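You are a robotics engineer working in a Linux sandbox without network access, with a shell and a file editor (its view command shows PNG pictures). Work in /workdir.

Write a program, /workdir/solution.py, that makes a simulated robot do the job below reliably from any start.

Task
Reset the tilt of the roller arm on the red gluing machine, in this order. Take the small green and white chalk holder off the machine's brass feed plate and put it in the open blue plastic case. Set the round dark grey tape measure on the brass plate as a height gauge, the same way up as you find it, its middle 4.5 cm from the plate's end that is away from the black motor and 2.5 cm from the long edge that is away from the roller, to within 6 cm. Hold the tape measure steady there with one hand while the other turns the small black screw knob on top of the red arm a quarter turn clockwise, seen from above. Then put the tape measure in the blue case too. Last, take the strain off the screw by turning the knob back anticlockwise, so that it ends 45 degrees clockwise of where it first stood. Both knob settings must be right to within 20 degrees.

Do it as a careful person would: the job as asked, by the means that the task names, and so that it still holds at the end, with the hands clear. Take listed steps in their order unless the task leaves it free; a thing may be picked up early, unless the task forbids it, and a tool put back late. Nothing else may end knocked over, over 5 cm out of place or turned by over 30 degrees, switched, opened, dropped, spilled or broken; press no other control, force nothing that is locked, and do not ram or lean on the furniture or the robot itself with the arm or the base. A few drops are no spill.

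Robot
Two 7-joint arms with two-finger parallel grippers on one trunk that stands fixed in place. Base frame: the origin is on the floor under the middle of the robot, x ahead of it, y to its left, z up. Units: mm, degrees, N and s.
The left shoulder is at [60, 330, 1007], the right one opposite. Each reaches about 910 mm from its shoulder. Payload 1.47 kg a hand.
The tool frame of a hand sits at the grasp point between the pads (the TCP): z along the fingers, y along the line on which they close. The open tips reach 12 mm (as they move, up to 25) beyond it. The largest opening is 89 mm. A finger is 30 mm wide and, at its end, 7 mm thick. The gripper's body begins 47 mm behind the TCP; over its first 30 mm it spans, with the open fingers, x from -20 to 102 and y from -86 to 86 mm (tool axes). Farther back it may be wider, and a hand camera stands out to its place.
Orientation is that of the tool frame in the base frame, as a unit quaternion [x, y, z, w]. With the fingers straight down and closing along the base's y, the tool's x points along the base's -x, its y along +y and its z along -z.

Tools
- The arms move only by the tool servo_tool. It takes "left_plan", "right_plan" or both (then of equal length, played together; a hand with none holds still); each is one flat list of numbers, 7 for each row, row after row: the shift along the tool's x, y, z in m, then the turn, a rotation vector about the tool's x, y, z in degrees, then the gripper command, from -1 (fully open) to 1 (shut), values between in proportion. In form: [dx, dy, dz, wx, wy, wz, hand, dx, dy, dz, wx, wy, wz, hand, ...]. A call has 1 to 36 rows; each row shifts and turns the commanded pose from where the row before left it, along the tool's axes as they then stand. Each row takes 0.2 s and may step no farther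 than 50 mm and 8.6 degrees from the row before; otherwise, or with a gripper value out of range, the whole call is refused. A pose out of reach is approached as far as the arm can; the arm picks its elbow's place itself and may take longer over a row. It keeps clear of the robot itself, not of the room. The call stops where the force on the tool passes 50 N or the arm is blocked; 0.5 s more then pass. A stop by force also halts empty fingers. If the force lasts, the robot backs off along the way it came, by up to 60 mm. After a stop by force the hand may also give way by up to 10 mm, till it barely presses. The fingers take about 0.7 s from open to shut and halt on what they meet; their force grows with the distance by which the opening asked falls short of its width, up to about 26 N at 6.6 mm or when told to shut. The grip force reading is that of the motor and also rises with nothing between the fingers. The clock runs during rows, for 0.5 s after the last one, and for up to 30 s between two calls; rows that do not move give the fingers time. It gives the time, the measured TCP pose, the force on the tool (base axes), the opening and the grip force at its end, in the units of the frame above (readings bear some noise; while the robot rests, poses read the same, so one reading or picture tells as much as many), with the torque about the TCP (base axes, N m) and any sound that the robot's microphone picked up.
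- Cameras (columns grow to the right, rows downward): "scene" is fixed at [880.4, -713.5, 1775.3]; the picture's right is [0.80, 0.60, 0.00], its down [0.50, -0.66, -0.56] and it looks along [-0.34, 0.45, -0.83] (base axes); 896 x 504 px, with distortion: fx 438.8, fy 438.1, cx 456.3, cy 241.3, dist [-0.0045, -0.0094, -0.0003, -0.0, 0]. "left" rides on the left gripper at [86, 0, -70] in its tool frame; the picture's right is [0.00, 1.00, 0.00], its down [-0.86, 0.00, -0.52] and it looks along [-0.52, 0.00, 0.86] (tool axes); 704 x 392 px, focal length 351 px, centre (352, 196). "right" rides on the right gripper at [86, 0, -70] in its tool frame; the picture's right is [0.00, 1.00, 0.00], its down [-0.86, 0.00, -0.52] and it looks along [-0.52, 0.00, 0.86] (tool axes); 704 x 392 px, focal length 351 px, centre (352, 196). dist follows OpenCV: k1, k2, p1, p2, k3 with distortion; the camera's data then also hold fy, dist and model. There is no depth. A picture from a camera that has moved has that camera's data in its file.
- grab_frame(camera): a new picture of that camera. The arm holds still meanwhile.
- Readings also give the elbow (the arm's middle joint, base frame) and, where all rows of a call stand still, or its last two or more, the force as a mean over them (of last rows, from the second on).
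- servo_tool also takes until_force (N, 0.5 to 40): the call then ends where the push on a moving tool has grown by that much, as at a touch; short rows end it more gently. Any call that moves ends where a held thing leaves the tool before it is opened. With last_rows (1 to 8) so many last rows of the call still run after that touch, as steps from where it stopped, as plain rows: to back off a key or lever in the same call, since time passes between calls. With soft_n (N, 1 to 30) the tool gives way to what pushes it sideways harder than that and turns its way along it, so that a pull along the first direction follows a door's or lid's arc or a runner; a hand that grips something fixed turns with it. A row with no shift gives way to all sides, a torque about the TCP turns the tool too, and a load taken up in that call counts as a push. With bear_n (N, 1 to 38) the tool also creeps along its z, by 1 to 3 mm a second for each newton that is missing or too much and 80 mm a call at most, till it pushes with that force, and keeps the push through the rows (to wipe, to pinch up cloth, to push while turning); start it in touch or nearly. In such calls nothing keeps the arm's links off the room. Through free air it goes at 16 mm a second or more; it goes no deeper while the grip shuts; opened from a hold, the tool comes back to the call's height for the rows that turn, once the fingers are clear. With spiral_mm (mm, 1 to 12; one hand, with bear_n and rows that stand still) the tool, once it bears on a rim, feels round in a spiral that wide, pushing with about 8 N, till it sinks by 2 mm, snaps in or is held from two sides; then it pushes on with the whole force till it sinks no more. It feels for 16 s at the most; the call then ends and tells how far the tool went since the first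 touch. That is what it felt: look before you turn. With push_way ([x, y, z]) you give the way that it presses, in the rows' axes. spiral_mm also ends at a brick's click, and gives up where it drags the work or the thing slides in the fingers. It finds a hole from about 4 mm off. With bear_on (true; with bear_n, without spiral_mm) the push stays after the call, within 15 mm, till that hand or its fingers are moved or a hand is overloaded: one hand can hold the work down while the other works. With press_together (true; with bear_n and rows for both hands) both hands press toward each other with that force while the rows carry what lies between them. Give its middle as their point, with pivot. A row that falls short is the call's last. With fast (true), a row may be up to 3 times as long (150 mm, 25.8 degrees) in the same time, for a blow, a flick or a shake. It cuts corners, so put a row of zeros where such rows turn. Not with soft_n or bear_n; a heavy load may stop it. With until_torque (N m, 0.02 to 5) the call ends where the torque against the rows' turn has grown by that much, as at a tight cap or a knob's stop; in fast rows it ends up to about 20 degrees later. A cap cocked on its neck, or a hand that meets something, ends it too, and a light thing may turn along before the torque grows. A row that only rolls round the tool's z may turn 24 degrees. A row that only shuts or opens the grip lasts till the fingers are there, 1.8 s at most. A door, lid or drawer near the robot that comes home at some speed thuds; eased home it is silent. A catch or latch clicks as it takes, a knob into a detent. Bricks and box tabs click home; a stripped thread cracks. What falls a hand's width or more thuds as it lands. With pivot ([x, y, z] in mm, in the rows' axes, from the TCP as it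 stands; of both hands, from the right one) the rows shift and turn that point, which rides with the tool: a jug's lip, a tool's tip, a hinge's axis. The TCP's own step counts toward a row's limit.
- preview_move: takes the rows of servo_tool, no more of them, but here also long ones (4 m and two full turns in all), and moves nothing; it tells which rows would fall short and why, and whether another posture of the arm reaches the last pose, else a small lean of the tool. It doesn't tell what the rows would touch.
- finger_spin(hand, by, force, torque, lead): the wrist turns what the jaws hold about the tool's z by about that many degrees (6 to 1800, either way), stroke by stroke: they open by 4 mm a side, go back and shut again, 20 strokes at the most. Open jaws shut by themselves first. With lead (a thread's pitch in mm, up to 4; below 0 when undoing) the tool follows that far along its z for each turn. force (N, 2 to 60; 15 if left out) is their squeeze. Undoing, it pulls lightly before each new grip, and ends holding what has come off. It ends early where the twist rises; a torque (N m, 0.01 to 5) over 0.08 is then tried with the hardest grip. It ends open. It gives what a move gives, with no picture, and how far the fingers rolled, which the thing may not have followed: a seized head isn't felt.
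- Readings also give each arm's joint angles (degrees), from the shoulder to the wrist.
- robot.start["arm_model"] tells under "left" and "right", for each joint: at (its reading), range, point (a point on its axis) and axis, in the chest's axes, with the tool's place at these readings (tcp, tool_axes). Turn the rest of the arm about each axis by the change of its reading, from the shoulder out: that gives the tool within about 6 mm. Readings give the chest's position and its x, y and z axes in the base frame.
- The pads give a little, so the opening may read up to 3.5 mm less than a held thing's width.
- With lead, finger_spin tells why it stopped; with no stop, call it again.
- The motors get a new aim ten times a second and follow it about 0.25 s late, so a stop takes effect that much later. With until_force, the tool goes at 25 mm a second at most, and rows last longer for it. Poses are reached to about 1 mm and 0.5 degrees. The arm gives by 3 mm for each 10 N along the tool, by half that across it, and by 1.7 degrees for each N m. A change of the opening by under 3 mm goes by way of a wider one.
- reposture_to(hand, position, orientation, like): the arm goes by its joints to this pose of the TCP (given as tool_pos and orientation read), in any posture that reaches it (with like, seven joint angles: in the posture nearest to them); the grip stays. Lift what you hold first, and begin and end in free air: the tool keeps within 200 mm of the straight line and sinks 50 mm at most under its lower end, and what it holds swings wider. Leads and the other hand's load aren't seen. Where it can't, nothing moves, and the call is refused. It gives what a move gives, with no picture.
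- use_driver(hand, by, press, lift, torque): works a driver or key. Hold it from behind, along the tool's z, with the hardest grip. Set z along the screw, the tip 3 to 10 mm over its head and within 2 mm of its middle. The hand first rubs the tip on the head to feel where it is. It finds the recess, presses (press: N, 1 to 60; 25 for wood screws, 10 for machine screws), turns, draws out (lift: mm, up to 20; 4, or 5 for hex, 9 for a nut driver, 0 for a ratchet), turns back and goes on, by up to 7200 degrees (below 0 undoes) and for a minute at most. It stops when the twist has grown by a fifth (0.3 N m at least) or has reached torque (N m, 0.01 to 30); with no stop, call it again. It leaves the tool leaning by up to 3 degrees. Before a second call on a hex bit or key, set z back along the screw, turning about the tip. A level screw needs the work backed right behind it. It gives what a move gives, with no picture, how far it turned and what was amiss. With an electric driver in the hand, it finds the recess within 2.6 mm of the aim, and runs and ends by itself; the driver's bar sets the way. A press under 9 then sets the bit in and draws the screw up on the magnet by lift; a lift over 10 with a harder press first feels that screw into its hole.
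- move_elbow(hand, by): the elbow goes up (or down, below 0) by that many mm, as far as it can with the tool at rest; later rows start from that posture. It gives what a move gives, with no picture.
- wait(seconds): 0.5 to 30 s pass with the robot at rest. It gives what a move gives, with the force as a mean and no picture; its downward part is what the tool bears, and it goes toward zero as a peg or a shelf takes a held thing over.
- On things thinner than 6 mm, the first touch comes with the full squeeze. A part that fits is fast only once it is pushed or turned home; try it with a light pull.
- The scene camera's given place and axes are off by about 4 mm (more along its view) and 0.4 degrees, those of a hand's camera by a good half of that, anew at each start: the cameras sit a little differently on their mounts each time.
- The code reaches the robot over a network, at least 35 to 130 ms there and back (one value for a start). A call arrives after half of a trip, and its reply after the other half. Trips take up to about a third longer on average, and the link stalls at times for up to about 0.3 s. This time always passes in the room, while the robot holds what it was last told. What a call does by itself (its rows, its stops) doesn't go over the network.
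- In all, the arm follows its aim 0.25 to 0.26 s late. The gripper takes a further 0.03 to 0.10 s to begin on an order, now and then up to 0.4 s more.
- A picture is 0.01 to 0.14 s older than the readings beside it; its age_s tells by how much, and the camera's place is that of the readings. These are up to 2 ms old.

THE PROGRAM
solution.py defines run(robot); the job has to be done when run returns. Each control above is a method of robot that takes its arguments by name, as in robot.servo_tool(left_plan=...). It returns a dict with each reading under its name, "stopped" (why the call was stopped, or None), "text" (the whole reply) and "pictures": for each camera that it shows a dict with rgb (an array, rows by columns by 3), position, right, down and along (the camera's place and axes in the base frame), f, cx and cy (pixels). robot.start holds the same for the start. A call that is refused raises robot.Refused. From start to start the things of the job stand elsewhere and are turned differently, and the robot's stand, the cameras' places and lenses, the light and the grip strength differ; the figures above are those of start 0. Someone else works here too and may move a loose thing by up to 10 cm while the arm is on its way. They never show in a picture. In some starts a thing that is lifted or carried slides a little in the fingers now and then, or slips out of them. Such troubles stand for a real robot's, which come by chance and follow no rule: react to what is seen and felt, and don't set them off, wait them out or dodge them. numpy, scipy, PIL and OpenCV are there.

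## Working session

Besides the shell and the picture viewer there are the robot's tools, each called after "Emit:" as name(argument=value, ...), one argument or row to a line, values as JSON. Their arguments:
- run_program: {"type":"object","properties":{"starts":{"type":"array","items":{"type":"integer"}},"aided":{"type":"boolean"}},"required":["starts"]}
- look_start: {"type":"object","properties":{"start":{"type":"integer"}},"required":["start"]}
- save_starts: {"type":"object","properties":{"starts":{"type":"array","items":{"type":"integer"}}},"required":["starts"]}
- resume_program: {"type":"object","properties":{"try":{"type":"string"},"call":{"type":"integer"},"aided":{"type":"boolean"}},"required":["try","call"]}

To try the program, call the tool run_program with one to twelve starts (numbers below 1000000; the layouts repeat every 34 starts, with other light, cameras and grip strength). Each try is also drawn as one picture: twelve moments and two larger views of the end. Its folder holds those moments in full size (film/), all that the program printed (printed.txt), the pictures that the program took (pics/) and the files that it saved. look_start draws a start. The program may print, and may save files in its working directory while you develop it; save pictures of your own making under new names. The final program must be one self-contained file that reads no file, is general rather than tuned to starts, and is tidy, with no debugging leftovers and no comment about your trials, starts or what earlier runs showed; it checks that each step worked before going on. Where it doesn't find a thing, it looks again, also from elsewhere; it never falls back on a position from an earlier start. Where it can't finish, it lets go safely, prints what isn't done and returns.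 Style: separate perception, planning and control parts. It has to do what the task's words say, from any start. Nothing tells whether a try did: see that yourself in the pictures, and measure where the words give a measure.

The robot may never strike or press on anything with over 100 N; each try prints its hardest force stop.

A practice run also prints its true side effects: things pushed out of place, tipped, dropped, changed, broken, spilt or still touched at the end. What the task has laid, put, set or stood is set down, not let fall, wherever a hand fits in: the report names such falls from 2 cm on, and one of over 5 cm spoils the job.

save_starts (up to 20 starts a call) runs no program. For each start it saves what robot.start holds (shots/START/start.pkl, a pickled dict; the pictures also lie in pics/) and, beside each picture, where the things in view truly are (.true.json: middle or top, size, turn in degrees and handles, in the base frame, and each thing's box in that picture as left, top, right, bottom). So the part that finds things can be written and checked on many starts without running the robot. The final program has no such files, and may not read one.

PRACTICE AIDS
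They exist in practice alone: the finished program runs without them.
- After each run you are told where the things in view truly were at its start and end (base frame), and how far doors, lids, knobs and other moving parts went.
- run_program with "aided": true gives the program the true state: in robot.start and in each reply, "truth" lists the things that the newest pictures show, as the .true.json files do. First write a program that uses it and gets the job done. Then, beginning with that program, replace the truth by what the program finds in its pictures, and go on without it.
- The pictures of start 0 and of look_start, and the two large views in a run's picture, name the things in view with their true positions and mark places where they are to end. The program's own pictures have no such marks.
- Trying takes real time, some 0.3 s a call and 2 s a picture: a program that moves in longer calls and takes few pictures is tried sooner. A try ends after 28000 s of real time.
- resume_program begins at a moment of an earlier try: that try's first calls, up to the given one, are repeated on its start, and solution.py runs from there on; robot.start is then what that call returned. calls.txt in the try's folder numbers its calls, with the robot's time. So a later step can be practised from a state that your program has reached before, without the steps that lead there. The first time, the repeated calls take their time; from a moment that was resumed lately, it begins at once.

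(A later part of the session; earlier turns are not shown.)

```bash
cd /workdir; ls; ls dev; wc -l dev/p*.py; cat dev/build.sh dev/dbuild.sh
```

```text
dev
pics
runs
shots
solution.py
start0
a.png
b.png
ba.py
btn.py
build.sh
c.sh
cam.py
crops.py
ctl.py
data.py
dbuild.sh
e1.py
e2.py
e3.py
e4.py
e5.py
e6.py
ed.py
kin.py
logs.py
m0.png
m1.png
m2.png
meas.py
mont.py
mounts.pkl
p1_shapes.py
p2_perception.py
p3_planning.py
p4_control.py
p5_job.py
shape.py
t1.py
t10.py
t11.py
t12.py
t2.py
t3.py
t4.py
t5.py
t6.py
t7.py
t8.py
t9.py
tab.py
tr.py
x1.py
x2.py
x3.py
x_common.py
x_trace.py
z.png
  334 dev/p1_shapes.py
  413 dev/p2_perception.py
  427 dev/p3_planning.py
  128 dev/p4_control.py
  457 dev/p5_job.py
 1759 total
cd /workdir; cat dev/p1_shapes.py dev/p2_perception.py dev/p3_planning.py dev/p4_control.py dev/p5_job.py > solution.py 2>/dev/null
cd /workdir && sh dev/build.sh && cat dev/x_trace.py >> solution.py
```

```bash
cd /workdir; cat dev/p5_job.py
```

```text
# ======================================================================================================
# The job
# ======================================================================================================

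class Job:
    # Overviews of the right arm's reach: bearing, and distances of the camera and its target from the shoulder.
    SWEEP = ((-12, 620, 830), (18, 470, 470), (38, 570, 700))
    WIDER_SWEEP = ((-45, 560, 680), (-15, 470, 470), (10, 600, 760), (60, 520, 600))
    # Close views of the machine: camera position in its frame, and which way is up in the picture.
    MACHINE_VIEWS = (((20, -20, 340), 35), ((-30, -50, 340), 95), ((-170, -150, 300), 55), ((0, 90, 340), -10))
    TRIES = 8

    def __init__(self, robot):
        self.robot, self.left, self.right = robot, Hand(robot, "left"), Hand(robot, "right")
        self.scene = None
        self.fallen = set()                           # the things that may lie any way up
        self.doubted = []                             # poses at which a last look did not show the thing
        self.knob, self.knob_turn = None, 0.0

    def solids(self, without=None):
        if self.scene:
            return self.scene.solids(without)
        return [Box(Pose(), (-2000, 2000), (-2000, 2000), (0, self.right.arm.shoulder[2]))]

    # ---- Looking

    def look_from(self, eye, target, facing=None):
        hand = self.right
        solids = self.solids(without=hand.load and hand.load.shape)
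        if hand.is_wound_up and not hand.load:
            hand.travel(hand.rest, solids)
            hand.swing(hand.rest)
        hand.travel(plan_look(hand.arm, eye, target, hand.points, solids, facing, 22 if hand.load else 0), solids)
        if not hand.load:
            hand.open(Gripper.WIDEST)
        return hand.look()

    def sweep(self, sectors):
        shoulder = self.right.arm.shoulder
        return [self.look_from(shoulder + near * heading(bearing) + 330 * Z,
                               shoulder + far * heading(bearing) - 250 * Z) for bearing, near, far in sectors]

    def look_round(self, place):
        return [self.look_from(place + 150 * heading(way) + 380 * Z, place + 90 * heading(way))
                for way in self.scene.machine.yaw + np.array([-90, 180, 90])]

    def survey(self):
        """Find the machine, calibrate the right hand's camera on the way, and note the loose things."""
        for hand in (self.left, self.right):
            hand.swing(hand.rest)
        shoulder, fixed = self.right.arm.shoulder, View(self.robot.start["pictures"]["scene"])
        wide = self.sweep(self.SWEEP)
        rough = find_machine(wide + [fixed], shoulder)
        if not rough:
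            wide += self.sweep(self.WIDER_SWEEP)
            rough = find_machine(wide, shoulder)
        if not rough:
            raise Trouble("the machine was not found")
        close = [self.look_from(rough(eye), rough((40, 20, 0)), wrap(rough.yaw + up))
                 for eye, up in self.MACHINE_VIEWS]
        self.right.mount = calibrate_mount(wide + close)
        for view in wide + close:
            view.remount(self.right.mount)
        machine = fit_machine(close, find_machine(close, shoulder) or rough)
        if machine.score < 0.5:
            raise Trouble("the machine was not made out clearly")
        self.scene = Scene(machine.pose)
        for views, shape, middle, half in ((wide, Case, self.bench, 450), (wide, Tape, self.bench, 450),
                                           (close, Chalk, machine.pose.p, 150)):
            self.keep(shape, find(views, shape, self.scene, middle, half))

    @property
    def bench(self):
        """The middle of the part of the table that the right arm works on."""
        return self.right.arm.shoulder + 550 * heading(20)

    def keep(self, shape, pose):
        if pose:
            self.scene.things[shape] = pose
        return pose

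    def note(self, views, shape, middle, half, plain_views):
        """Search the pictures for a thing, first as it usually stands, and keep its pose."""
        pose = find(plain_views, shape, self.scene, middle, half)
        if shape in self.fallen or not pose and shape is not Case:
            if len(views) < 2:
                return None
            fallen = find_fallen(views, shape, self.scene, middle, half)
            if fallen and not (pose and pose.distance(fallen) < 6 and fallen.tilt < 10):
                pose = fallen
        return self.keep(shape, pose)

    def look_closely(self, shape, again=True):
        """Look at a thing from above where it was last seen; if that is not enough, from both sides of there."""
        place, machine, views = self.scene.things[shape].p, self.scene.machine, []
        away = machine.R @ Y * (1 if machine.local(place)[1] > 50 else -1)
        for side in (45, -90, 130):
            views.append(self.look_from(place + side * away + (300 if shape is Case else 260) * Z, place))
            pose = self.note(views, shape, place, 160, views[-1:])
            if pose:
                return self.look_closely(shape, False) if again and np.linalg.norm(pose.p - place) > 70 else views[-1]
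        return None

    def overviews(self, shape):
        """Sets of pictures that cover more and more, each with the middle and half width of what it covers."""
        if shape in self.scene.things:
            place = self.scene.things[shape].p
            yield self.look_round(place), place, 300
        for sectors in (self.SWEEP, self.WIDER_SWEEP):
            yield self.sweep(sectors), self.bench, 450

    def locate(self, shape):
        """Find a thing anew. Returns a close picture that shows it."""
        view = shape in self.scene.things and self.look_closely(shape)
        if view:
            return view
        for views, middle, half in self.overviews(shape):
            view = self.note(views, shape, middle, half, views) and self.look_closely(shape)
            if view:
                return view
        raise Trouble(f"{shape.NAME} was not found")

    def last_look(self, shape):
        """How a thing lies compared with its known pose, seen from where the hand is.

        Part of it may be hidden from there. So if it was missed here before and then found unmoved, that counts.
        """
        known = self.scene.things[shape]
        seen = confirm(self.right.look(), shape, known)
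        if not seen and all(known.distance(pose) > 4 for pose in self.doubted):
            self.doubted.append(known)
            raise Moved(f"{shape.NAME} does not show where it was seen")
        return (seen or known) @ known.inverse()

    def lose(self, shape):
        """Take a thing that slipped to lie under the hand."""
        self.scene.things[shape] = Pose(self.scene.under(self.right.pose.p) + shape.RISE * Z)
        self.fallen.add(shape)

    # ---- Picking up and setting down

    def grip(self, grasp, hover):
        """Close the right hand on a thing, with a look at it from the hover pose and one just before."""
        hand, shape, back = self.right, grasp.shape, hover.p - grasp.tool.p
        hand.open(grasp.opening)
        hand.travel(hover, self.solids())
        change = self.last_look(shape)
        tool, self.scene.things[shape] = change @ grasp.tool, change @ self.scene.things[shape]
        hand.settle(tool.shifted(back))
        try:
            touched = hand.feel(tool.shifted(back / 5), 4.0) or hand.feel(tool, 4.0, step=2)
            if touched and hand.pose.distance(tool) > 4.5:
                raise Trouble(f"the fingers met something on the way to {shape.NAME}")
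            if touched:
                hand.move(hand.pose.shifted(1.5 * Z))
            self.last_look(shape)
            if abs(hand.shut() - grasp.width) > (3 if shape is Chalk else 4):
                raise Trouble(f"the fingers did not get hold of {shape.NAME}")
        except Trouble:
            hand.open(grasp.opening)
            hand.move(tool.shifted(back), step=10)
            raise
        miss = tool.local(hand.pose.p) * (1, 0, 1)
        hand.load = grasp._replace(held=grasp.held.shifted(-miss))

    def lift(self):
        hand = self.right
        legs = plan_lift(hand.arm, hand.pose, hand.points, *solids_round(self.scene, hand.load.shape))
        hand.follow([pose for a, b in zip((hand.pose, *legs), legs) for pose in between(a, b, 10, 7)])

    def carry(self, goal):
        hand = self.right
        goal = hand.arm.within_reach(goal)
        hand.travel(goal, self.solids(without=hand.load.shape), plan_exit(self.scene.machine, hand.pose, goal))

    def set_down(self, tool, leeway=16.0):
        """Lower the held thing till it rests, within the leeway of where it should; let go and draw the hand up."""
        hand, grasp = self.right, self.right.load
        touched = hand.pose.p[2] > tool.p[2] + 14 and hand.feel(tool.shifted(12 * Z), 3.0)
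        touched = touched or hand.feel(tool.shifted(-leeway * Z), 3.0, step=2)
        if not touched or hand.pose.p[2] > tool.p[2] + leeway:
            hand.move(hand.arm.within_reach(hand.pose.shifted(50 * Z)))
            raise Trouble(f"{grasp.shape.NAME} did not come to rest where it should")
        thing = self.scene.things[grasp.shape] = hand.pose @ grasp.held
        if abs(hand.pose.p[2] - tool.p[2]) < 8 and thing.tilt < 35:
            self.fallen.discard(grasp.shape)
        else:
            self.fallen.add(grasp.shape)
        hand.open(grasp.width + EASE)
        clear = hand.arm.within_reach(hand.pose.shifted(30 * Z), spare=1)
        hand.follow(between(hand.pose, clear, 8, 7) + between(clear, hand.arm.within_reach(clear.shifted(45 * Z)), 16, 7))

    def put_aside(self):
        """Set the held thing down on the free table, or else where it was taken from."""
        spot = plan_rest(self.right.arm, self.scene, self.right.load)
        tool = spot.tool if spot else self.right.load.tool
        self.carry(tool.shifted(55 * Z))
        self.set_down(tool, leeway=45.0)

    def drag_chalk(self):
        """Draw the holder out onto free plate with the finger tips. Returns whether there was a way to."""
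        hand, plan = self.right, plan_drag(self.right.arm, self.scene)
        if not plan:
            return False
        tool, shift = plan
        hand.shut()
        hand.travel(hand.arm.within_reach(tool.shifted(HOVER * Z)), self.solids())
        hand.settle(tool.shifted((45 if hand.arm.reaches(tool.p + 45 * Z, tool.R) else 30) * Z))
        try:
            if not hand.feel(tool.shifted(8 * Z), 3.0):
                self.last_look(Chalk)
                if hand.feel(tool.shifted(-7 * Z), 3.0, step=2) and hand.pose.distance(tool) < 4:
                    hand.slide(shift, 4.0)
        finally:
            hand.move(hand.arm.within_reach(hand.pose.shifted(HOVER * Z)))
        return True

    def fetch_chalk(self, plan_spot):
        arm = self.right.arm
        for drags_left in (2, 1, 0):
            plan = plan_pick(arm, self.scene, Chalk, chalk_grasps(arm, self.scene, 4.5, 75), plan_spot)
            if plan or not drags_left or not self.drag_chalk():
                break
            self.locate(Chalk)
        plan = plan or plan_pick(arm, self.scene, Chalk, chalk_grasps(arm, self.scene, 1.5, 45), plan_spot)
        if not plan:
            raise Trouble(f"there is no room for the fingers at {Chalk.NAME}")
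        self.grip(*plan)

    def fetch_tape(self, plan_spot):
        """Grip the tape measure for that spot. If it has toppled, or no grasp serves, move it to free table first."""
        arm = self.right.arm
        for _ in range(5):
            grasps = tape_grasps(arm, self.scene)
            plan = self.scene.things[Tape].tilt < 20 and plan_pick(arm, self.scene, Tape, grasps, plan_spot)
            if plan:
                return self.grip(*plan)
            plan = plan_pick(arm, self.scene, Tape, grasps, lambda grasp: plan_rest(arm, self.scene, grasp))
            if not plan:
                break
            self.grip(*plan)
            self.lift()
            self.put_aside()
            self.locate(Tape)
        raise Trouble(f"no grasp of {Tape.NAME} leads to its place")

    # ---- The steps

    def is_stowed(self, shape):
        view, things = self.locate(shape), self.scene.things
        if things[shape].distance(things[Case]) < 160 and not confirm(view, Case, things[Case]):
            self.locate(Case)
            self.locate(shape)
        return Case.holds(things[Case], shape, things[shape])

    def stow(self, shape):
        """Put a thing in the case."""
        hand, things = self.right, self.scene.things

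        def plan_spot(grasp):
            return plan_stow(hand.arm, self.scene, grasp, room_left)

        if hand.load or Case not in things or shape is Tape:
            view = self.locate(Case)
            if shape is Tape:
                self.keep(Chalk, find([view], Chalk, self.scene, things[Case].p, 160))
        if not hand.load and self.is_stowed(shape):
            return
        tape_is_in = Tape in things and Case.holds(things[Case], Tape, things[Tape])
        room_left = tape_room(hand.arm, things[Case]) if shape is Chalk and not tape_is_in else None
        if not hand.load:
            (self.fetch_chalk if shape is Chalk else self.fetch_tape)(plan_spot)
            self.lift()
        spot = plan_spot(hand.load)
        if not spot:
            raise Trouble(f"{shape.NAME} does not go into the case as it is held")
        self.carry(spot.tool.shifted(90 * Z))
        change = self.last_look(Case)
        tool, things[Case] = change @ spot.tool, change @ things[Case]
        hand.settle(tool.shifted(45 * Z))
        self.last_look(Case)
        self.set_down(tool)
        if not self.is_stowed(shape):
            raise Trouble(f"{shape.NAME} did not end in the case")

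    def on_plate(self):
        tape = self.scene.things[Tape]
        x, y, z = self.scene.machine.local(tape.p) - Machine.GAUGE
        return tape.tilt < 10 and abs(z - Tape.RISE) < 5 and np.hypot(x, y) < 50

    def set_gauge(self):
        """Stand the tape measure on the plate."""
        hand = self.right
        stands = [gauge_stand(self.scene.machine, self.left.arm, Machine.GAUGE[0] - out) for out in (0, 10, 20)]

        def plan_spot(grasp):
            return plan_stand(hand.arm, self.scene, grasp, stands)

        self.locate(Tape)
        if self.on_plate():
            return
        self.fetch_tape(plan_spot)
        self.lift()
        spot = plan_spot(hand.load)
        if not spot:
            raise Trouble(f"{Tape.NAME} does not go on the plate as it is held")
        self.carry(spot.tool.shifted(40 * Z))
        self.set_down(spot.tool)
        self.locate(Tape)
        if not self.on_plate():
            raise Trouble(f"{Tape.NAME} does not stand in its place")

    def offer_gauge(self):
        """Shift the tape measure along the plate, within the allowance, till the left hand can reach it."""
        hand, stand = self.right, plan_gauge(self.scene.machine, self.left.arm)

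        def plan_spot(grasp):
            return plan_stand(hand.arm, self.scene, grasp, [stand])

        for shifts_left in (2, 1, 0):
            tape = self.scene.things[Tape]
            x, y, _ = stand.local(tape.p)
            if self.on_plate() and abs(x) < 3 and abs(y) < 4 and abs(wrap(tape.yaw - stand.yaw, 180)) < 4:
                return
            if not shifts_left or not self.on_plate():
                raise Trouble(f"{Tape.NAME} does not stand where the left hand can take it")
            self.fetch_tape(plan_spot)
            spot = plan_spot(hand.load)
            if not spot:
                raise Trouble(f"{Tape.NAME} cannot be shifted as it is held")
            hand.move(hand.pose.shifted(6 * Z), step=4)
            hand.settle(spot.tool.shifted(6 * Z))
            self.set_down(spot.tool)
            self.locate(Tape)

    def hold_gauge(self):
        """Pinch the standing tape measure with the left hand."""
        hand, tape = self.left, self.scene.things[Tape]
        tool, _ = plan_pinch(hand.arm, tape)
        back = -unit(tool.R[:, 2] * (1, 1, 0))
        grasp = Grasp(Tape, tool, 54.0, np.ptp(Tape.SPAN[1]), tool.inverse() @ tape, 0)
        hand.open(grasp.opening)
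        hand.travel(tool.shifted(90 * back + 30 * Z), self.solids())
        hand.settle(tool.shifted(35 * back))
        touched = hand.feel(tool.shifted(4 * back), 3.0) or hand.feel(tool, 3.0, step=1)
        if touched or abs(hand.shut() - grasp.width) > 3:
            self.release_gauge()
            raise Trouble(f"the left hand did not get hold of {Tape.NAME}")
        hand.load = grasp

    def release_gauge(self):
        hand = self.left
        hand.open(54)
        hand.move(hand.pose.shifted(-45 * unit(hand.pose.R[:, 2] * (1, 1, 0))), step=6)
        hand.travel(hand.rest, self.solids())

    def read_knob(self, expected):
        """Look at the knob and add up how far it has turned clockwise; its lobes repeat, so `expected` decides."""
        rough = self.knob or self.scene.machine @ Pose(Machine.KNOB)
        for side in (-12, -50, 25):
            view = self.look_from(rough.p + side * heading(self.right.arm.bearing(rough.p)) + 205 * Z, rough.p)
            seen = fit_knob(view, rough)
            if seen:
                if self.knob:
                    self.knob_turn += expected + wrap(self.knob.yaw - seen.yaw - expected, Knob.PERIOD)
                self.knob = seen
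                return
        raise Trouble("the knob was not made out")

    def set_knob(self, setting):
        """Turn the knob, stroke by stroke, to so many degrees clockwise of where it first stood."""
        hand = self.right
        for _ in range(8):
            if self.left.load and not self.left.has_load():
                self.release_gauge()
                raise Trouble(f"the left hand lost {Tape.NAME}")
            rest = setting - self.knob_turn
            if abs(rest) < 5:
                return
            angle = rest / np.ceil(abs(rest) / 32)
            poses = plan_stroke(hand.arm, self.knob, angle)
            hand.open(64)
            hand.travel(poses[0].shifted(HOVER * Z), self.solids())
            hand.settle(poses[0].shifted(40 * Z))
            try:
                if hand.feel(poses[0], 5.0) or abs(hand.shut() - Knob.WIDTH) > 6:
                    raise Trouble("the fingers did not get hold of the knob")
                hand.follow(poses[1:])
            finally:
                hand.open(64)
                hand.move(hand.arm.within_reach(hand.pose.shifted(HOVER * Z)), step=12)
                self.read_knob(0.6 * angle)
        raise Trouble("the knob does not follow the hand")

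    def gauged_turn(self):
        """The quarter turn, with the left hand on the tape measure throughout."""
        if plan_pinch(self.left.arm, plan_gauge(self.scene.machine, self.left.arm))[1] < 4:
            raise Trouble(f"the left arm is too short to hold {Tape.NAME} on the plate")
        if not self.left.load:
            self.set_gauge()
            self.offer_gauge()
            self.read_knob(0)
            self.hold_gauge()
        self.set_knob(90)
        self.release_gauge()

    def ease_knob(self):
        self.read_knob(0)
        self.set_knob(45)

    def check_case(self):
        for shape in (Chalk, Tape):
            if not self.is_stowed(shape):
                self.stow(shape)

    # ---- Running it

    def attempt(self, step):
        """Try a step till it works. Returns whether it did."""
        keep_load = False
        for _ in range(self.TRIES):
            try:
                if self.right.load and not keep_load:
                    self.put_aside()
                step()
                return True
            except (Trouble, self.robot.Refused) as trouble:
                print(f"Trouble: {trouble}")
                keep_load = isinstance(trouble, Moved)
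                if isinstance(trouble, Slip):
                    self.lose(trouble.shape)
        return False

    def clear_hand(self, hand):
        if hand is self.left and hand.load:
            self.release_gauge()
        hand.travel(hand.rest, self.solids())
        hand.open(Gripper.WIDEST)

    def run(self):
        steps = [("find the machine", self.survey),
                 ("put the chalk holder in the case", lambda: self.stow(Chalk)),
                 ("set the tape measure on the plate", self.set_gauge),
                 ("hold the tape measure and turn the knob a quarter turn clockwise", self.gauged_turn),
                 ("put the tape measure in the case", lambda: self.stow(Tape)),
                 ("turn the knob back to 45 degrees", self.ease_knob),
                 ("see that both things still lie in the case", self.check_case)]
        while steps and self.attempt(steps[0][1]):
            steps.pop(0)
        undone = [name for name, _ in steps]
        undone += [f"take the {hand.side} hand clear" for hand in (self.right, self.left)
                   if not self.attempt(lambda: self.clear_hand(hand))]
        print("Not done: " + "; ".join(undone) if undone else "The job is done.")


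def run(robot):
    Job(robot).run()
```

```bash
cd /workdir; cat dev/p1_shapes.py dev/p4_control.py dev/x_trace.py
```

```text
"""Reset the tilt of the roller arm on the red gluing machine.

The right hand carries the things and turns the knob; the left hand steadies the tape measure.
Lengths are in mm, angles in degrees and forces in N. The parts of this file are geometry, shapes,
perception, planning, control and the job.
"""
import itertools
from collections import namedtuple

import cv2
import numpy as np
from scipy.optimize import least_squares, minimize
from scipy.spatial.transform import Rotation


class Trouble(Exception):
    """A step did not work."""


class Slip(Trouble):
    """A held thing has left the fingers."""

    def __init__(self, shape):
        super().__init__(f"{shape.NAME} slipped out of the fingers")
        self.shape = shape


class Moved(Trouble):
    """A thing is no longer where it was seen."""


# ======================================================================================================
# Geometry
# ======================================================================================================

X, Y, Z = np.eye(3)


def unit(v):
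    return v / np.linalg.norm(v, axis=-1, keepdims=True)


def wrap(angle, period=360.0):
    return (angle + period / 2) % period - period / 2


def turn(axis, angle):
    return Rotation.from_rotvec(np.radians(angle) * np.asarray(axis, float)).as_matrix()


def azimuth(v):
    return float(np.degrees(np.arctan2(v[1], v[0])))


def heading(angle):
    return np.array([np.cos(np.radians(angle)), np.sin(np.radians(angle)), 0.0])


def grid(xs, ys, zs):
    return np.array(list(itertools.product(*map(np.atleast_1d, (xs, ys, zs)))), float)


def ring(centre, a, b, count=24):
    """Points round the ellipse with the half axes a and b."""
    t = np.linspace(0, 2 * np.pi, count, endpoint=False)[:, None]
    return np.asarray(centre, float) + np.cos(t) * a + np.sin(t) * b


def rectangle(half_x, half_y, z, x=0.0):
    return np.array([[x + i * half_x, j * half_y, z] for i, j in ((1, 1), (-1, 1), (-1, -1), (1, -1))], float)


def loop(points):
    """The segments of a closed line through the points."""
    return np.stack([points, np.roll(points, -1, axis=0)], axis=1)


def silhouette(points, eye):
    """The segments that bound the convex hull of the points, seen from the eye."""
    along = unit(points.mean(0) - eye)
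    across = np.linalg.svd(along[None])[2][1:]
    flat = (points - eye) @ across.T / ((points - eye) @ along)[:, None]
    return loop(points[cv2.convexHull((1000 * flat).astype(np.float32), returnPoints=False)[:, 0]])


class Pose:
    """A frame with origin p and axes R. Calling it takes points out of that frame."""

    def __init__(self, p=(0, 0, 0), R=np.eye(3)):
        self.p, self.R = np.array(p, float), np.array(R, float)

    def __call__(self, points):
        return np.asarray(points, float) @ self.R.T + self.p

    def __matmul__(self, other):
        return Pose(self(other.p), self.R @ other.R)

    def local(self, points):
        return (np.asarray(points, float) - self.p) @ self.R

    def inverse(self):
        return Pose(-self.p @ self.R, self.R.T)

    def shifted(self, by):
        return Pose(self.p + by, self.R)

    def distance(self, other):
        return float(np.linalg.norm(self.p - other.p))

    def angle(self, other):
        return float(np.degrees(Rotation.from_matrix(self.R.T @ other.R).magnitude()))

    @property
    def yaw(self):
        return azimuth(self.R[:, 0])

    @property
    def tilt(self):
        return float(np.degrees(np.arccos(np.clip(self.R[2, 2], -1, 1))))


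def upright(p, yaw):
    return Pose(p, turn(Z, yaw))


def underside(shape, pose):
    """The level of a thing's lowest point."""
    return float(pose(shape.POINTS)[:, 2].min())


class Box:
    def __init__(self, pose, xs, ys, zs):
        low, high = np.array([xs, ys, zs], float).T
        self.pose, self.half = pose @ Pose((low + high) / 2), (high - low) / 2

    def excess(self, local):
        return np.abs(local) - self.half

    def distance(self, points):
        """Signed distance of the points from the surface."""
        q = self.excess(self.pose.local(points))
        return np.linalg.norm(np.maximum(q, 0), axis=-1) + np.minimum(q.max(-1), 0)


class Rod(Box):
    def __init__(self, pose, a, b, radius):
        a, b = np.array(a, float), np.array(b, float)
        axes = Rotation.align_vectors([b - a], [Z])[0].as_matrix()
        self.pose, self.half = pose @ Pose((a + b) / 2, axes), np.array([radius, np.linalg.norm(b - a) / 2])

    def excess(self, local):
        return np.stack([np.hypot(local[..., 0], local[..., 1]), np.abs(local[..., 2])], -1) - self.half


# ======================================================================================================
# Shapes, each in its own frame
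# ======================================================================================================

class Machine:
    """Origin: the middle of the brass plate's face; x toward the motor, y toward the roller."""
    RISE = 161.0                                  # of the plate over the table
    FAR_PLATE = -3.0                              # level of the steel plate behind the roller
    GAUGE = np.array([-45.0, -5.0, 0.0])          # where the tape measure is asked to stand
    LAST_STAND = -85.0                            # with its middle any farther out, it might tip off
    LANE = -14.0                                  # there a finger has room between it and the roller
    BOARD = ((-240, 340), (-200, 235), (-161, -115))    # under the machine, with the insoles on it
    FREE_TABLE = grid(range(-470, -320, 35), range(-100, 301, 50), -RISE)    # in front of the board
    KNOB = np.array([170.7, -24.0, 82.0])
    ROLLER = ((-78, 49.3, 31), (131, 49.3, 31), 23.3)
    ARM = ((185, 49.3, 31), (270, 49.3, 31), 21.5)
    EDGES = np.array([[(-96, -26.7, -0.5), (90, -33.4, -0.2)], [(87.7, -30, 0), (88.7, -8, 0)],
                      [(-98.3, -25, 0), (-98.3, -8, 0)], [(-90.5, 10, 0), (-90.5, 30, 0)],
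                      [(-105.7, -5, -8), (-105.7, 110, -8)], [(-88, 112.7, -4), (95, 110.5, -4)],
                      [(159, -50, 39.4), (159, 20, 39.4)], [(159, -53, 39.4), (180, -53, 39.4)]])

    @classmethod
    def outline(cls, eye):
        lines = [cls.EDGES, Knob.outline(eye - cls.KNOB, lobes=0) + cls.KNOB]
        for a, b, radius in (cls.ROLLER, cls.ARM):
            sides = silhouette(np.vstack([ring(end, radius * Y, radius * Z, 72) for end in (a, b)]), eye)
            lines.append(sides[np.abs(sides[:, 0, 0] - sides[:, 1, 0]) > 1])
        return np.concatenate(lines)

    @classmethod
    def solids(cls, pose):
        boxes = [((-97, 90), (-33, 40), (-8, 0)),             # brass plate
                 ((-106, 95), (-6, 112), (-120, -7)),         # bracket and frame
                 ((-88, 95), (60, 112), (-10, -3)),           # steel plate
                 ((93, 130), (-14, 20), (-40, 18)),           # brass block
                 ((95, 300), (-55, 118), (-160, -8)),         # red body
                 ((159, 181), (-53, 30), (0, 40)),            # cross arm
                 ((120, 290), (72, 122), (-10, 44)),          # hinge
                 ((-185, 900), (235, 900), (-161, -80)),      # tray behind the machine
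                 cls.BOARD]
        rods = [cls.ROLLER,
                ((-92, 49.3, 31), (-78, 49.3, 31), 13),       # roller cap
                ((131, 49.3, 31), (290, 49.3, 31), 23),       # red arm
                ((124, 10, 0), (124, 10, 29), 8),             # bolt
                ((153, -50, 25), (90, -50, -90), 7),          # spring
                ((206, 3, 27), (235, 6, 107), 6),             # lever
                ((170.7, -24, 40), (170.7, -24, 94), 24),     # knob
                ((266, -67, -10), (266, -67, 90), 37),        # cup
                ((336, 38, -100), (336, 38, 128), 50)]        # motor
        return [Box(pose, *box) for box in boxes] + [Rod(pose, *rod) for rod in rods]


class Knob:
    """Origin: its middle; x through one of its seven lobes."""
    PERIOD = 360 / 7
    WIDTH = 45.0

    @staticmethod
    def outline(eye, lobes=1.0):
        t = np.linspace(0, 2 * np.pi, 84, endpoint=False)
        radius = 22.0 + 2.0 * lobes * np.cos(7 * t)
        rim = np.stack([radius * np.cos(t), radius * np.sin(t), 0 * t], -1)
        rim[:, 2] = np.where(np.sum(rim * (eye - rim), -1) > 0, -3.0, 3.0)
        return loop(rim)


class Case:
    """Origin: the middle of its floor; y along its longer side."""
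    NAME = "the blue case"
    RISE = 4.0                                    # of the origin over what it stands on
    INSIDE = np.array([48.0, 56.5])
    RIM = 22.0

    @classmethod
    def outline(cls, eye):
        return silhouette(np.vstack([rectangle(51.3, 59.5, cls.RIM), rectangle(51.3, 59.5, -cls.RISE)]), eye)

    @classmethod
    def solids(cls, pose):
        (x, y), zs = cls.INSIDE, (-cls.RISE, cls.RIM)
        return [Box(pose, xs, ys, zs) for xs, ys in (((x, x + 4), (-y, y)), ((-x - 4, -x), (-y, y)),
                                                     ((-x - 4, x + 4), (y, y + 4)), ((-x - 4, x + 4), (-y - 4, -y)))]

    @classmethod
    def holds(cls, pose, shape, thing):
        corners = pose.local(thing(shape.POINTS))
        return bool(np.all(np.abs(corners[:, :2]) < cls.INSIDE + 5) and corners[:, 2].min() < cls.RIM / 2)


class Chalk:
    """Origin: the middle of its green body; x toward the chalk tip."""
    NAME = "the chalk holder"
    RISE = 5.5
    SPAN = ((-27.5, 37.0), (-6.0, 6.0), (-5.5, 5.5))
    POINTS = grid(np.linspace(*SPAN[0], 9), SPAN[1], SPAN[2])
    LEANS = [(slope, roll) for slope in (0, -8, 8) for roll in (0, -15, 15, -30, 30)]    # that it is set down with

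    @staticmethod
    def outline(eye):
        body = silhouette(grid((-27.3, 27.3), (-6, 6), (-5.5, 5.5)), eye)
        return np.concatenate([body, loop(rectangle(24.7, 4.1, 5.5))]) if unit(eye)[2] > 0.3 else body

    @staticmethod
    def unrolled(pose):
        """The pose without its roll about the long axis, which the fingers need not mind."""
        return upright(pose.p, pose.yaw) @ Pose(R=turn(Y, -np.degrees(np.arcsin(pose.R[2, 0]))))

    @staticmethod
    def tip_outline(eye):
        return silhouette(grid((27.5, 36.5), (-4.2, 4.2), (-4, 4)), eye)

    @classmethod
    def solids(cls, pose):
        return [Box(pose, *cls.SPAN)]


class Tape:
    """Origin: its middle; z away from its flat foot, x toward the hook and the lock button."""
    NAME = "the tape measure"
    RISE = 33.5
    SPAN = ((-36.0, 36.0), (-16.0, 16.0), (-33.5, 33.5))
    PROFILE = np.array([(x, 0, z) for x, z in (
        (-33, -33.5), (-36, -29), (-36, -18), (-36, -10), (-35, 0), (-32.5, 11), (-27, 21), (-16, 30), (-8, 32.7),
        (0, 33.5), (13, 30.5), (25, 21), (31.5, 8), (34, -2), (35.5, -10), (35.5, -18), (35.5, -29), (32, -33.5),
        (16, -33.5), (0, -33.5), (-16, -33.5))])
    POINTS = np.vstack([PROFILE - 16 * Y, PROFILE, PROFILE + 16 * Y])
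    LEANS = [(0, 0)]
    BUTTON = np.array([22.0, 0.0, 29.0])
    BLADE = np.array([36.0, 0.0, -19.5])          # where its yellow end shows

    @classmethod
    def outline(cls, eye):
        band = [cls.PROFILE + y * Y for y in (-14, 14)]
        caps = [ring((-1, y, 0), 24 * X, 24 * Z) for y in (-19.5, 19.5)]
        button = ring(cls.BUTTON, 8.1 * Y, 10.5 * np.cross(Y, unit(cls.BUTTON)), 16)
        seams = np.concatenate([loop(ring((-1, y, 0), 27 * X, 27 * Z)) for y in (-16.3, 16.3)])
        hook = loop(np.array([(36.5, -10, -18), (36.5, 10, -18), (36.5, 10, -32), (36.5, -10, -32)]))
        lines = [silhouette(np.vstack(band + caps + [button]), eye)]
        for marks, normals in ((seams, seams.mean(1) * (1, 0, 1)), (seams, seams.mean(1) * (0, 1, 0) / 2.5),
                               (loop(button), cls.BUTTON), (hook, X)):
            facing = np.sum(unit(normals) * unit(eye - marks.mean(1)), 1)
            lines.append(marks[facing > (0.5 if np.any(normals[..., 1]) else 0.3)])
        return np.concatenate(lines)

    @classmethod
    def solids(cls, pose):
        return [Box(pose, *cls.SPAN)]


class Gripper:
    """Origin: the TCP; z along the fingers, y along the line on which they close."""
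    WIDEST = 89.0
    HALF_WIDTH = 15.0                             # of a finger
    THICKNESS = ((0, 7), (6.9, 7), (7, 13.3), (15, 13.3), (23, 13.3), (31, 13.3), (38, 13.3), (46, 19.4),
                 (55, 27.7), (62, 34))            # of a finger, by the distance from its tip
    CAMERA = Pose((86, 0, -70), turn(Y, -31.2) @ turn(Z, 90))

    @staticmethod
    def tip(opening):
        """How far the finger tips reach beyond the TCP."""
        return np.sqrt(55.0 ** 2 - (opening / 2 - 9) ** 2) - 29.9

    @classmethod
    def finger(cls, opening, side):
        return np.vstack([grid(np.linspace(-cls.HALF_WIDTH, cls.HALF_WIDTH, 5),
                               side * (opening / 2 + np.array([0, thick])), cls.tip(opening) - back)
                          for back, thick in cls.THICKNESS])

    @classmethod
    def points(cls, opening):
        knuckle = min(86.0, 55 + 0.36 * opening)
        return np.vstack([cls.finger(opening, 1), cls.finger(opening, -1),
                          grid((-12, 0, 12), (-knuckle, knuckle), (-45, -60)),
                          grid((-28, 0, 28), np.linspace(-52, 52, 5), -47),
                          grid((-38, 38), np.linspace(-52, 52, 5), (-75, -105, -135)),
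                          grid(0, (-55, 55), (-80, -110, -140)),
                          grid((60, 82, 104), (-22, 0, 22), (-50, -85)),
                          ring(-180 * Z, 50 * X, 50 * Y, 8), ring(-250 * Z, 70 * X, 70 * Y, 8)])


# ======================================================================================================
# Control
# ======================================================================================================

class Hand:
    """Moves one arm and its gripper, and keeps their newest readings."""
    POSTURE = (30.0, 0.0, 80.0, 0.0, 50.0, 0.0)       # of the joints after the first: elbow up, wrist straight

    def __init__(self, robot, side):
        self.robot, self.side, self.arm = robot, side, Arm(robot.start, side)
        bearing = 35 if side == "left" else -5        # it rests high above everything, in front of its shoulder
        self.rest = Pose(self.arm.shoulder + 380 * heading(bearing) + 190 * Z, tool_axes(bearing, 20))
        self.command = -1.0
        self.mount = Pose()
        self.load = None                              # the Grasp, while a thing is held
        self._read(robot.start)

    def _read(self, reply):
        side = self.side
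        self.pose = Pose(reply[side + "_tool_pos"], Rotation.from_quat(reply[side + "_orientation"]).as_matrix())
        self.opening, self.joints = reply[side + "_opening"], reply[side + "_joint angles"]
        return reply.get("stopped")

    def _servo(self, rows, **options):
        plan = [float(value) for row in rows for value in (*row, self.command)]
        return self._read(self.robot.servo_tool(**{self.side + "_plan": plan}, **options))

    def _play(self, poses, **options):
        """Go through closely spaced poses. Returns why the arm was stopped, or None."""
        while poses:
            poses = between(self.pose, poses[0], 48, 8) + poses[1:]
            steps = [a.inverse() @ b for a, b in zip([self.pose] + poses, poses[:36])]
            stopped = self._servo([(*step.p / 1000, *Rotation.from_matrix(step.R).as_rotvec(degrees=True))
                                   for step in steps], **options)
            if stopped:
                return stopped
            poses = poses[36:]
        return None

    @property
    def points(self):
        return np.vstack([Gripper.points(self.opening)] + self._load_points())

    def _load_points(self):
        return [self.load.held(self.load.shape.POINTS)] if self.load else []

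    def has_load(self):
        """Whether the fingers still stand apart by about the held thing's width."""
        self._read(self.robot.wait(seconds=0.5))
        return self.opening > min(self.load.width - 5, 20)

    def _check(self, stopped):
        if self.load and (stopped or self.opening < self.load.width - 4) and not self.has_load():
            shape, self.load = self.load.shape, None
            for rise in (20, 40):
                self._play([self.arm.within_reach(self.pose.shifted(rise * Z))])
            raise Slip(shape)

    def follow(self, poses):
        stopped = self._play(poses)
        self._check(stopped)
        if stopped:
            raise Trouble(f"the {self.side} arm was stopped: {stopped}")
        if self.pose.distance(poses[-1]) > 8 or self.pose.angle(poses[-1]) > 5:
            raise Trouble(f"the {self.side} arm fell short of its aim")

    def move(self, goal, step=20.0):
        self.follow(between(self.pose, goal, step, 7))

    def settle(self, goal):
        """Move, and make up for what the arm misses."""
        for _ in range(3):
            if self.pose.distance(goal) > 1.0 or self.pose.angle(goal) > 0.6:
                self.move(goal, step=10)

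    def feel(self, goal, force, step=4.0):
        """Move slowly to the goal. Returns whether the hand touched something first."""
        stopped = self._play(between(self.pose, goal, step, 2), until_force=force)
        self._check(stopped)
        return bool(stopped)

    def slide(self, shift, force):
        """Move sideways while pressing down with the force."""
        self._play(between(self.pose, self.pose.shifted(shift), 2.5, 2), bear_n=force,
                   push_way=(self.pose.R.T @ -Z).tolist())

    def travel(self, goal, solids, via=()):
        """Go over the solids to the goal, low and slowly with a load."""
        self.follow(plan_route(self.arm, [self.pose, *via, goal], self.points, solids,
                               step=20 if self.load else 32, low=bool(self.load)))

    @property
    def is_wound_up(self):
        """Whether joints that share an axis have turned far against each other, toward their ends."""
        return abs(self.joints[0] - self.arm.bearing(self.pose.p)) > 75 or max(np.abs(self.joints[2:7:2])) > 150

    def swing(self, goal):
        """Go by the joints, through free air only."""
        like = [self.arm.bearing(goal.p), *self.POSTURE]
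        try:
            stopped = self._read(self.robot.reposture_to(
                hand=self.side, position=goal.p.tolist(), like=like,
                orientation=Rotation.from_matrix(goal.R).as_quat().tolist()))
        except self.robot.Refused as refusal:
            stopped = str(refusal)
        if stopped:
            raise Trouble(f"the {self.side} arm could not swing over: {stopped}")

    def open(self, width):
        self.load = None
        command = float(np.clip(1 - 2 * width / Gripper.WIDEST, -1, 1))
        if command != self.command or abs(self.opening - width) > 2:
            self.command = command
            self._servo([np.zeros(6)] * 2)

    def shut(self):
        """Shut the fingers; returns the width of what they met."""
        self.command = 1.0
        self._servo([np.zeros(6)] * 3)
        return self.opening

    def look(self):
        hidden = [Gripper.finger(self.opening, side) for side in (1, -1)] + self._load_points()
        view = View(self.robot.grab_frame(camera=self.side)["pictures"][self.side], [self.pose(p) for p in hidden])
        view.remount(self.mount)
        return view




class _Traced:
    def __init__(self, robot):
        self._r, self.start, self.Refused = robot, robot.start, robot.Refused
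        self._f, self._n, self._pic = open("trace.txt", "w"), 0, 0

    def __getattr__(self, name):
        import inspect
        call = getattr(self._r, name)

        def traced(**kw):
            self._n += 1
            stack = [f.function for f in inspect.stack(0)[1:12] if not f.function.startswith(("_", "<")) and f.function not in ("run", "attempt")]
            head = f"{self._n} {'<'.join(stack[:5])} {name} "
            side = kw.get("hand") or kw.get("camera") or ("left" if "left_plan" in kw else "right")
            if side + "_plan" in kw:
                rows = np.reshape(kw[side + "_plan"], (-1, 7))
                head += f"{side[0].upper()} n={len(rows)} d={np.round(1000 * rows[:, :3].sum(0), 1)} g={rows[-1, 6]:.2f} " + " ".join(f"{k}={v}" for k, v in kw.items() if k in ("until_force", "bear_n"))
            try:
                r = call(**kw)
            except Exception as e:
                self._f.write(head + f" REFUSED {e}\n"); self._f.flush()
                raise
            if side + "_tool_pos" in r:
                head += f" | t={r['time']} p={r[side + '_tool_pos']} F={r[side + '_wrist_force']} o={r[side + '_opening']}"
                if "travel" in head or "swing" in head:
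                    head += f" J={[round(j) for j in r[side + '_joint angles']]}"
                if name == "wait":
                    head += f" Lo={r['left_opening']} LF={r['left_wrist_force']}"
            if r.get("stopped"):
                head += f" STOP {r['stopped']}"
            for line in r.get("text", "").splitlines():
                if "sound" in line or "hear" in line or "short" in line:
                    head += " ## " + line
            if r.get("truth") and name == "grab_frame":
                tr = r["truth"]
                tr = tr.get("things", tr) if isinstance(tr, dict) else tr
                for t in tr:
                    if isinstance(t, dict) and t["name"].startswith(("chalk", "tape", "blue case", "roller gap")):
                        head += f" [{t['name'][:5]} " + (f"{t['now']}]" if "now" in t else f"{t.get('centre') or t.get('top')} y{t.get('yaw')} t{t.get('tilt')}]")
            self._f.write(head + "\n"); self._f.flush()
            return r
        return traced


_run = run


def run(robot):
    traced = _Traced(robot)
    log = open("notes.txt", "w")

    def spy(name):
        inner = globals()[name]

        def outer(*a):
            got = inner(*a)
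            extra = ""
            if name == "confirm":
                s = fit([a[0]], a[1].outline, a[2], reaches=(4, 2, 1.2))
                extra = f"score {s.score:.2f} d {s.pose.distance(a[2]):.1f} a {s.pose.angle(a[2]):.1f}"
            log.write(f"{traced._n} {name} {a[1].__name__} " + (f"{np.round(got.p, 1)} y{got.yaw:.0f} t{got.tilt:.0f} " if got else "NONE ") + extra + "\n")
            log.flush()
            return got
        globals()[name] = outer
    for name in ("find", "find_fallen", "confirm"):
        spy(name)
    _run(traced)
```

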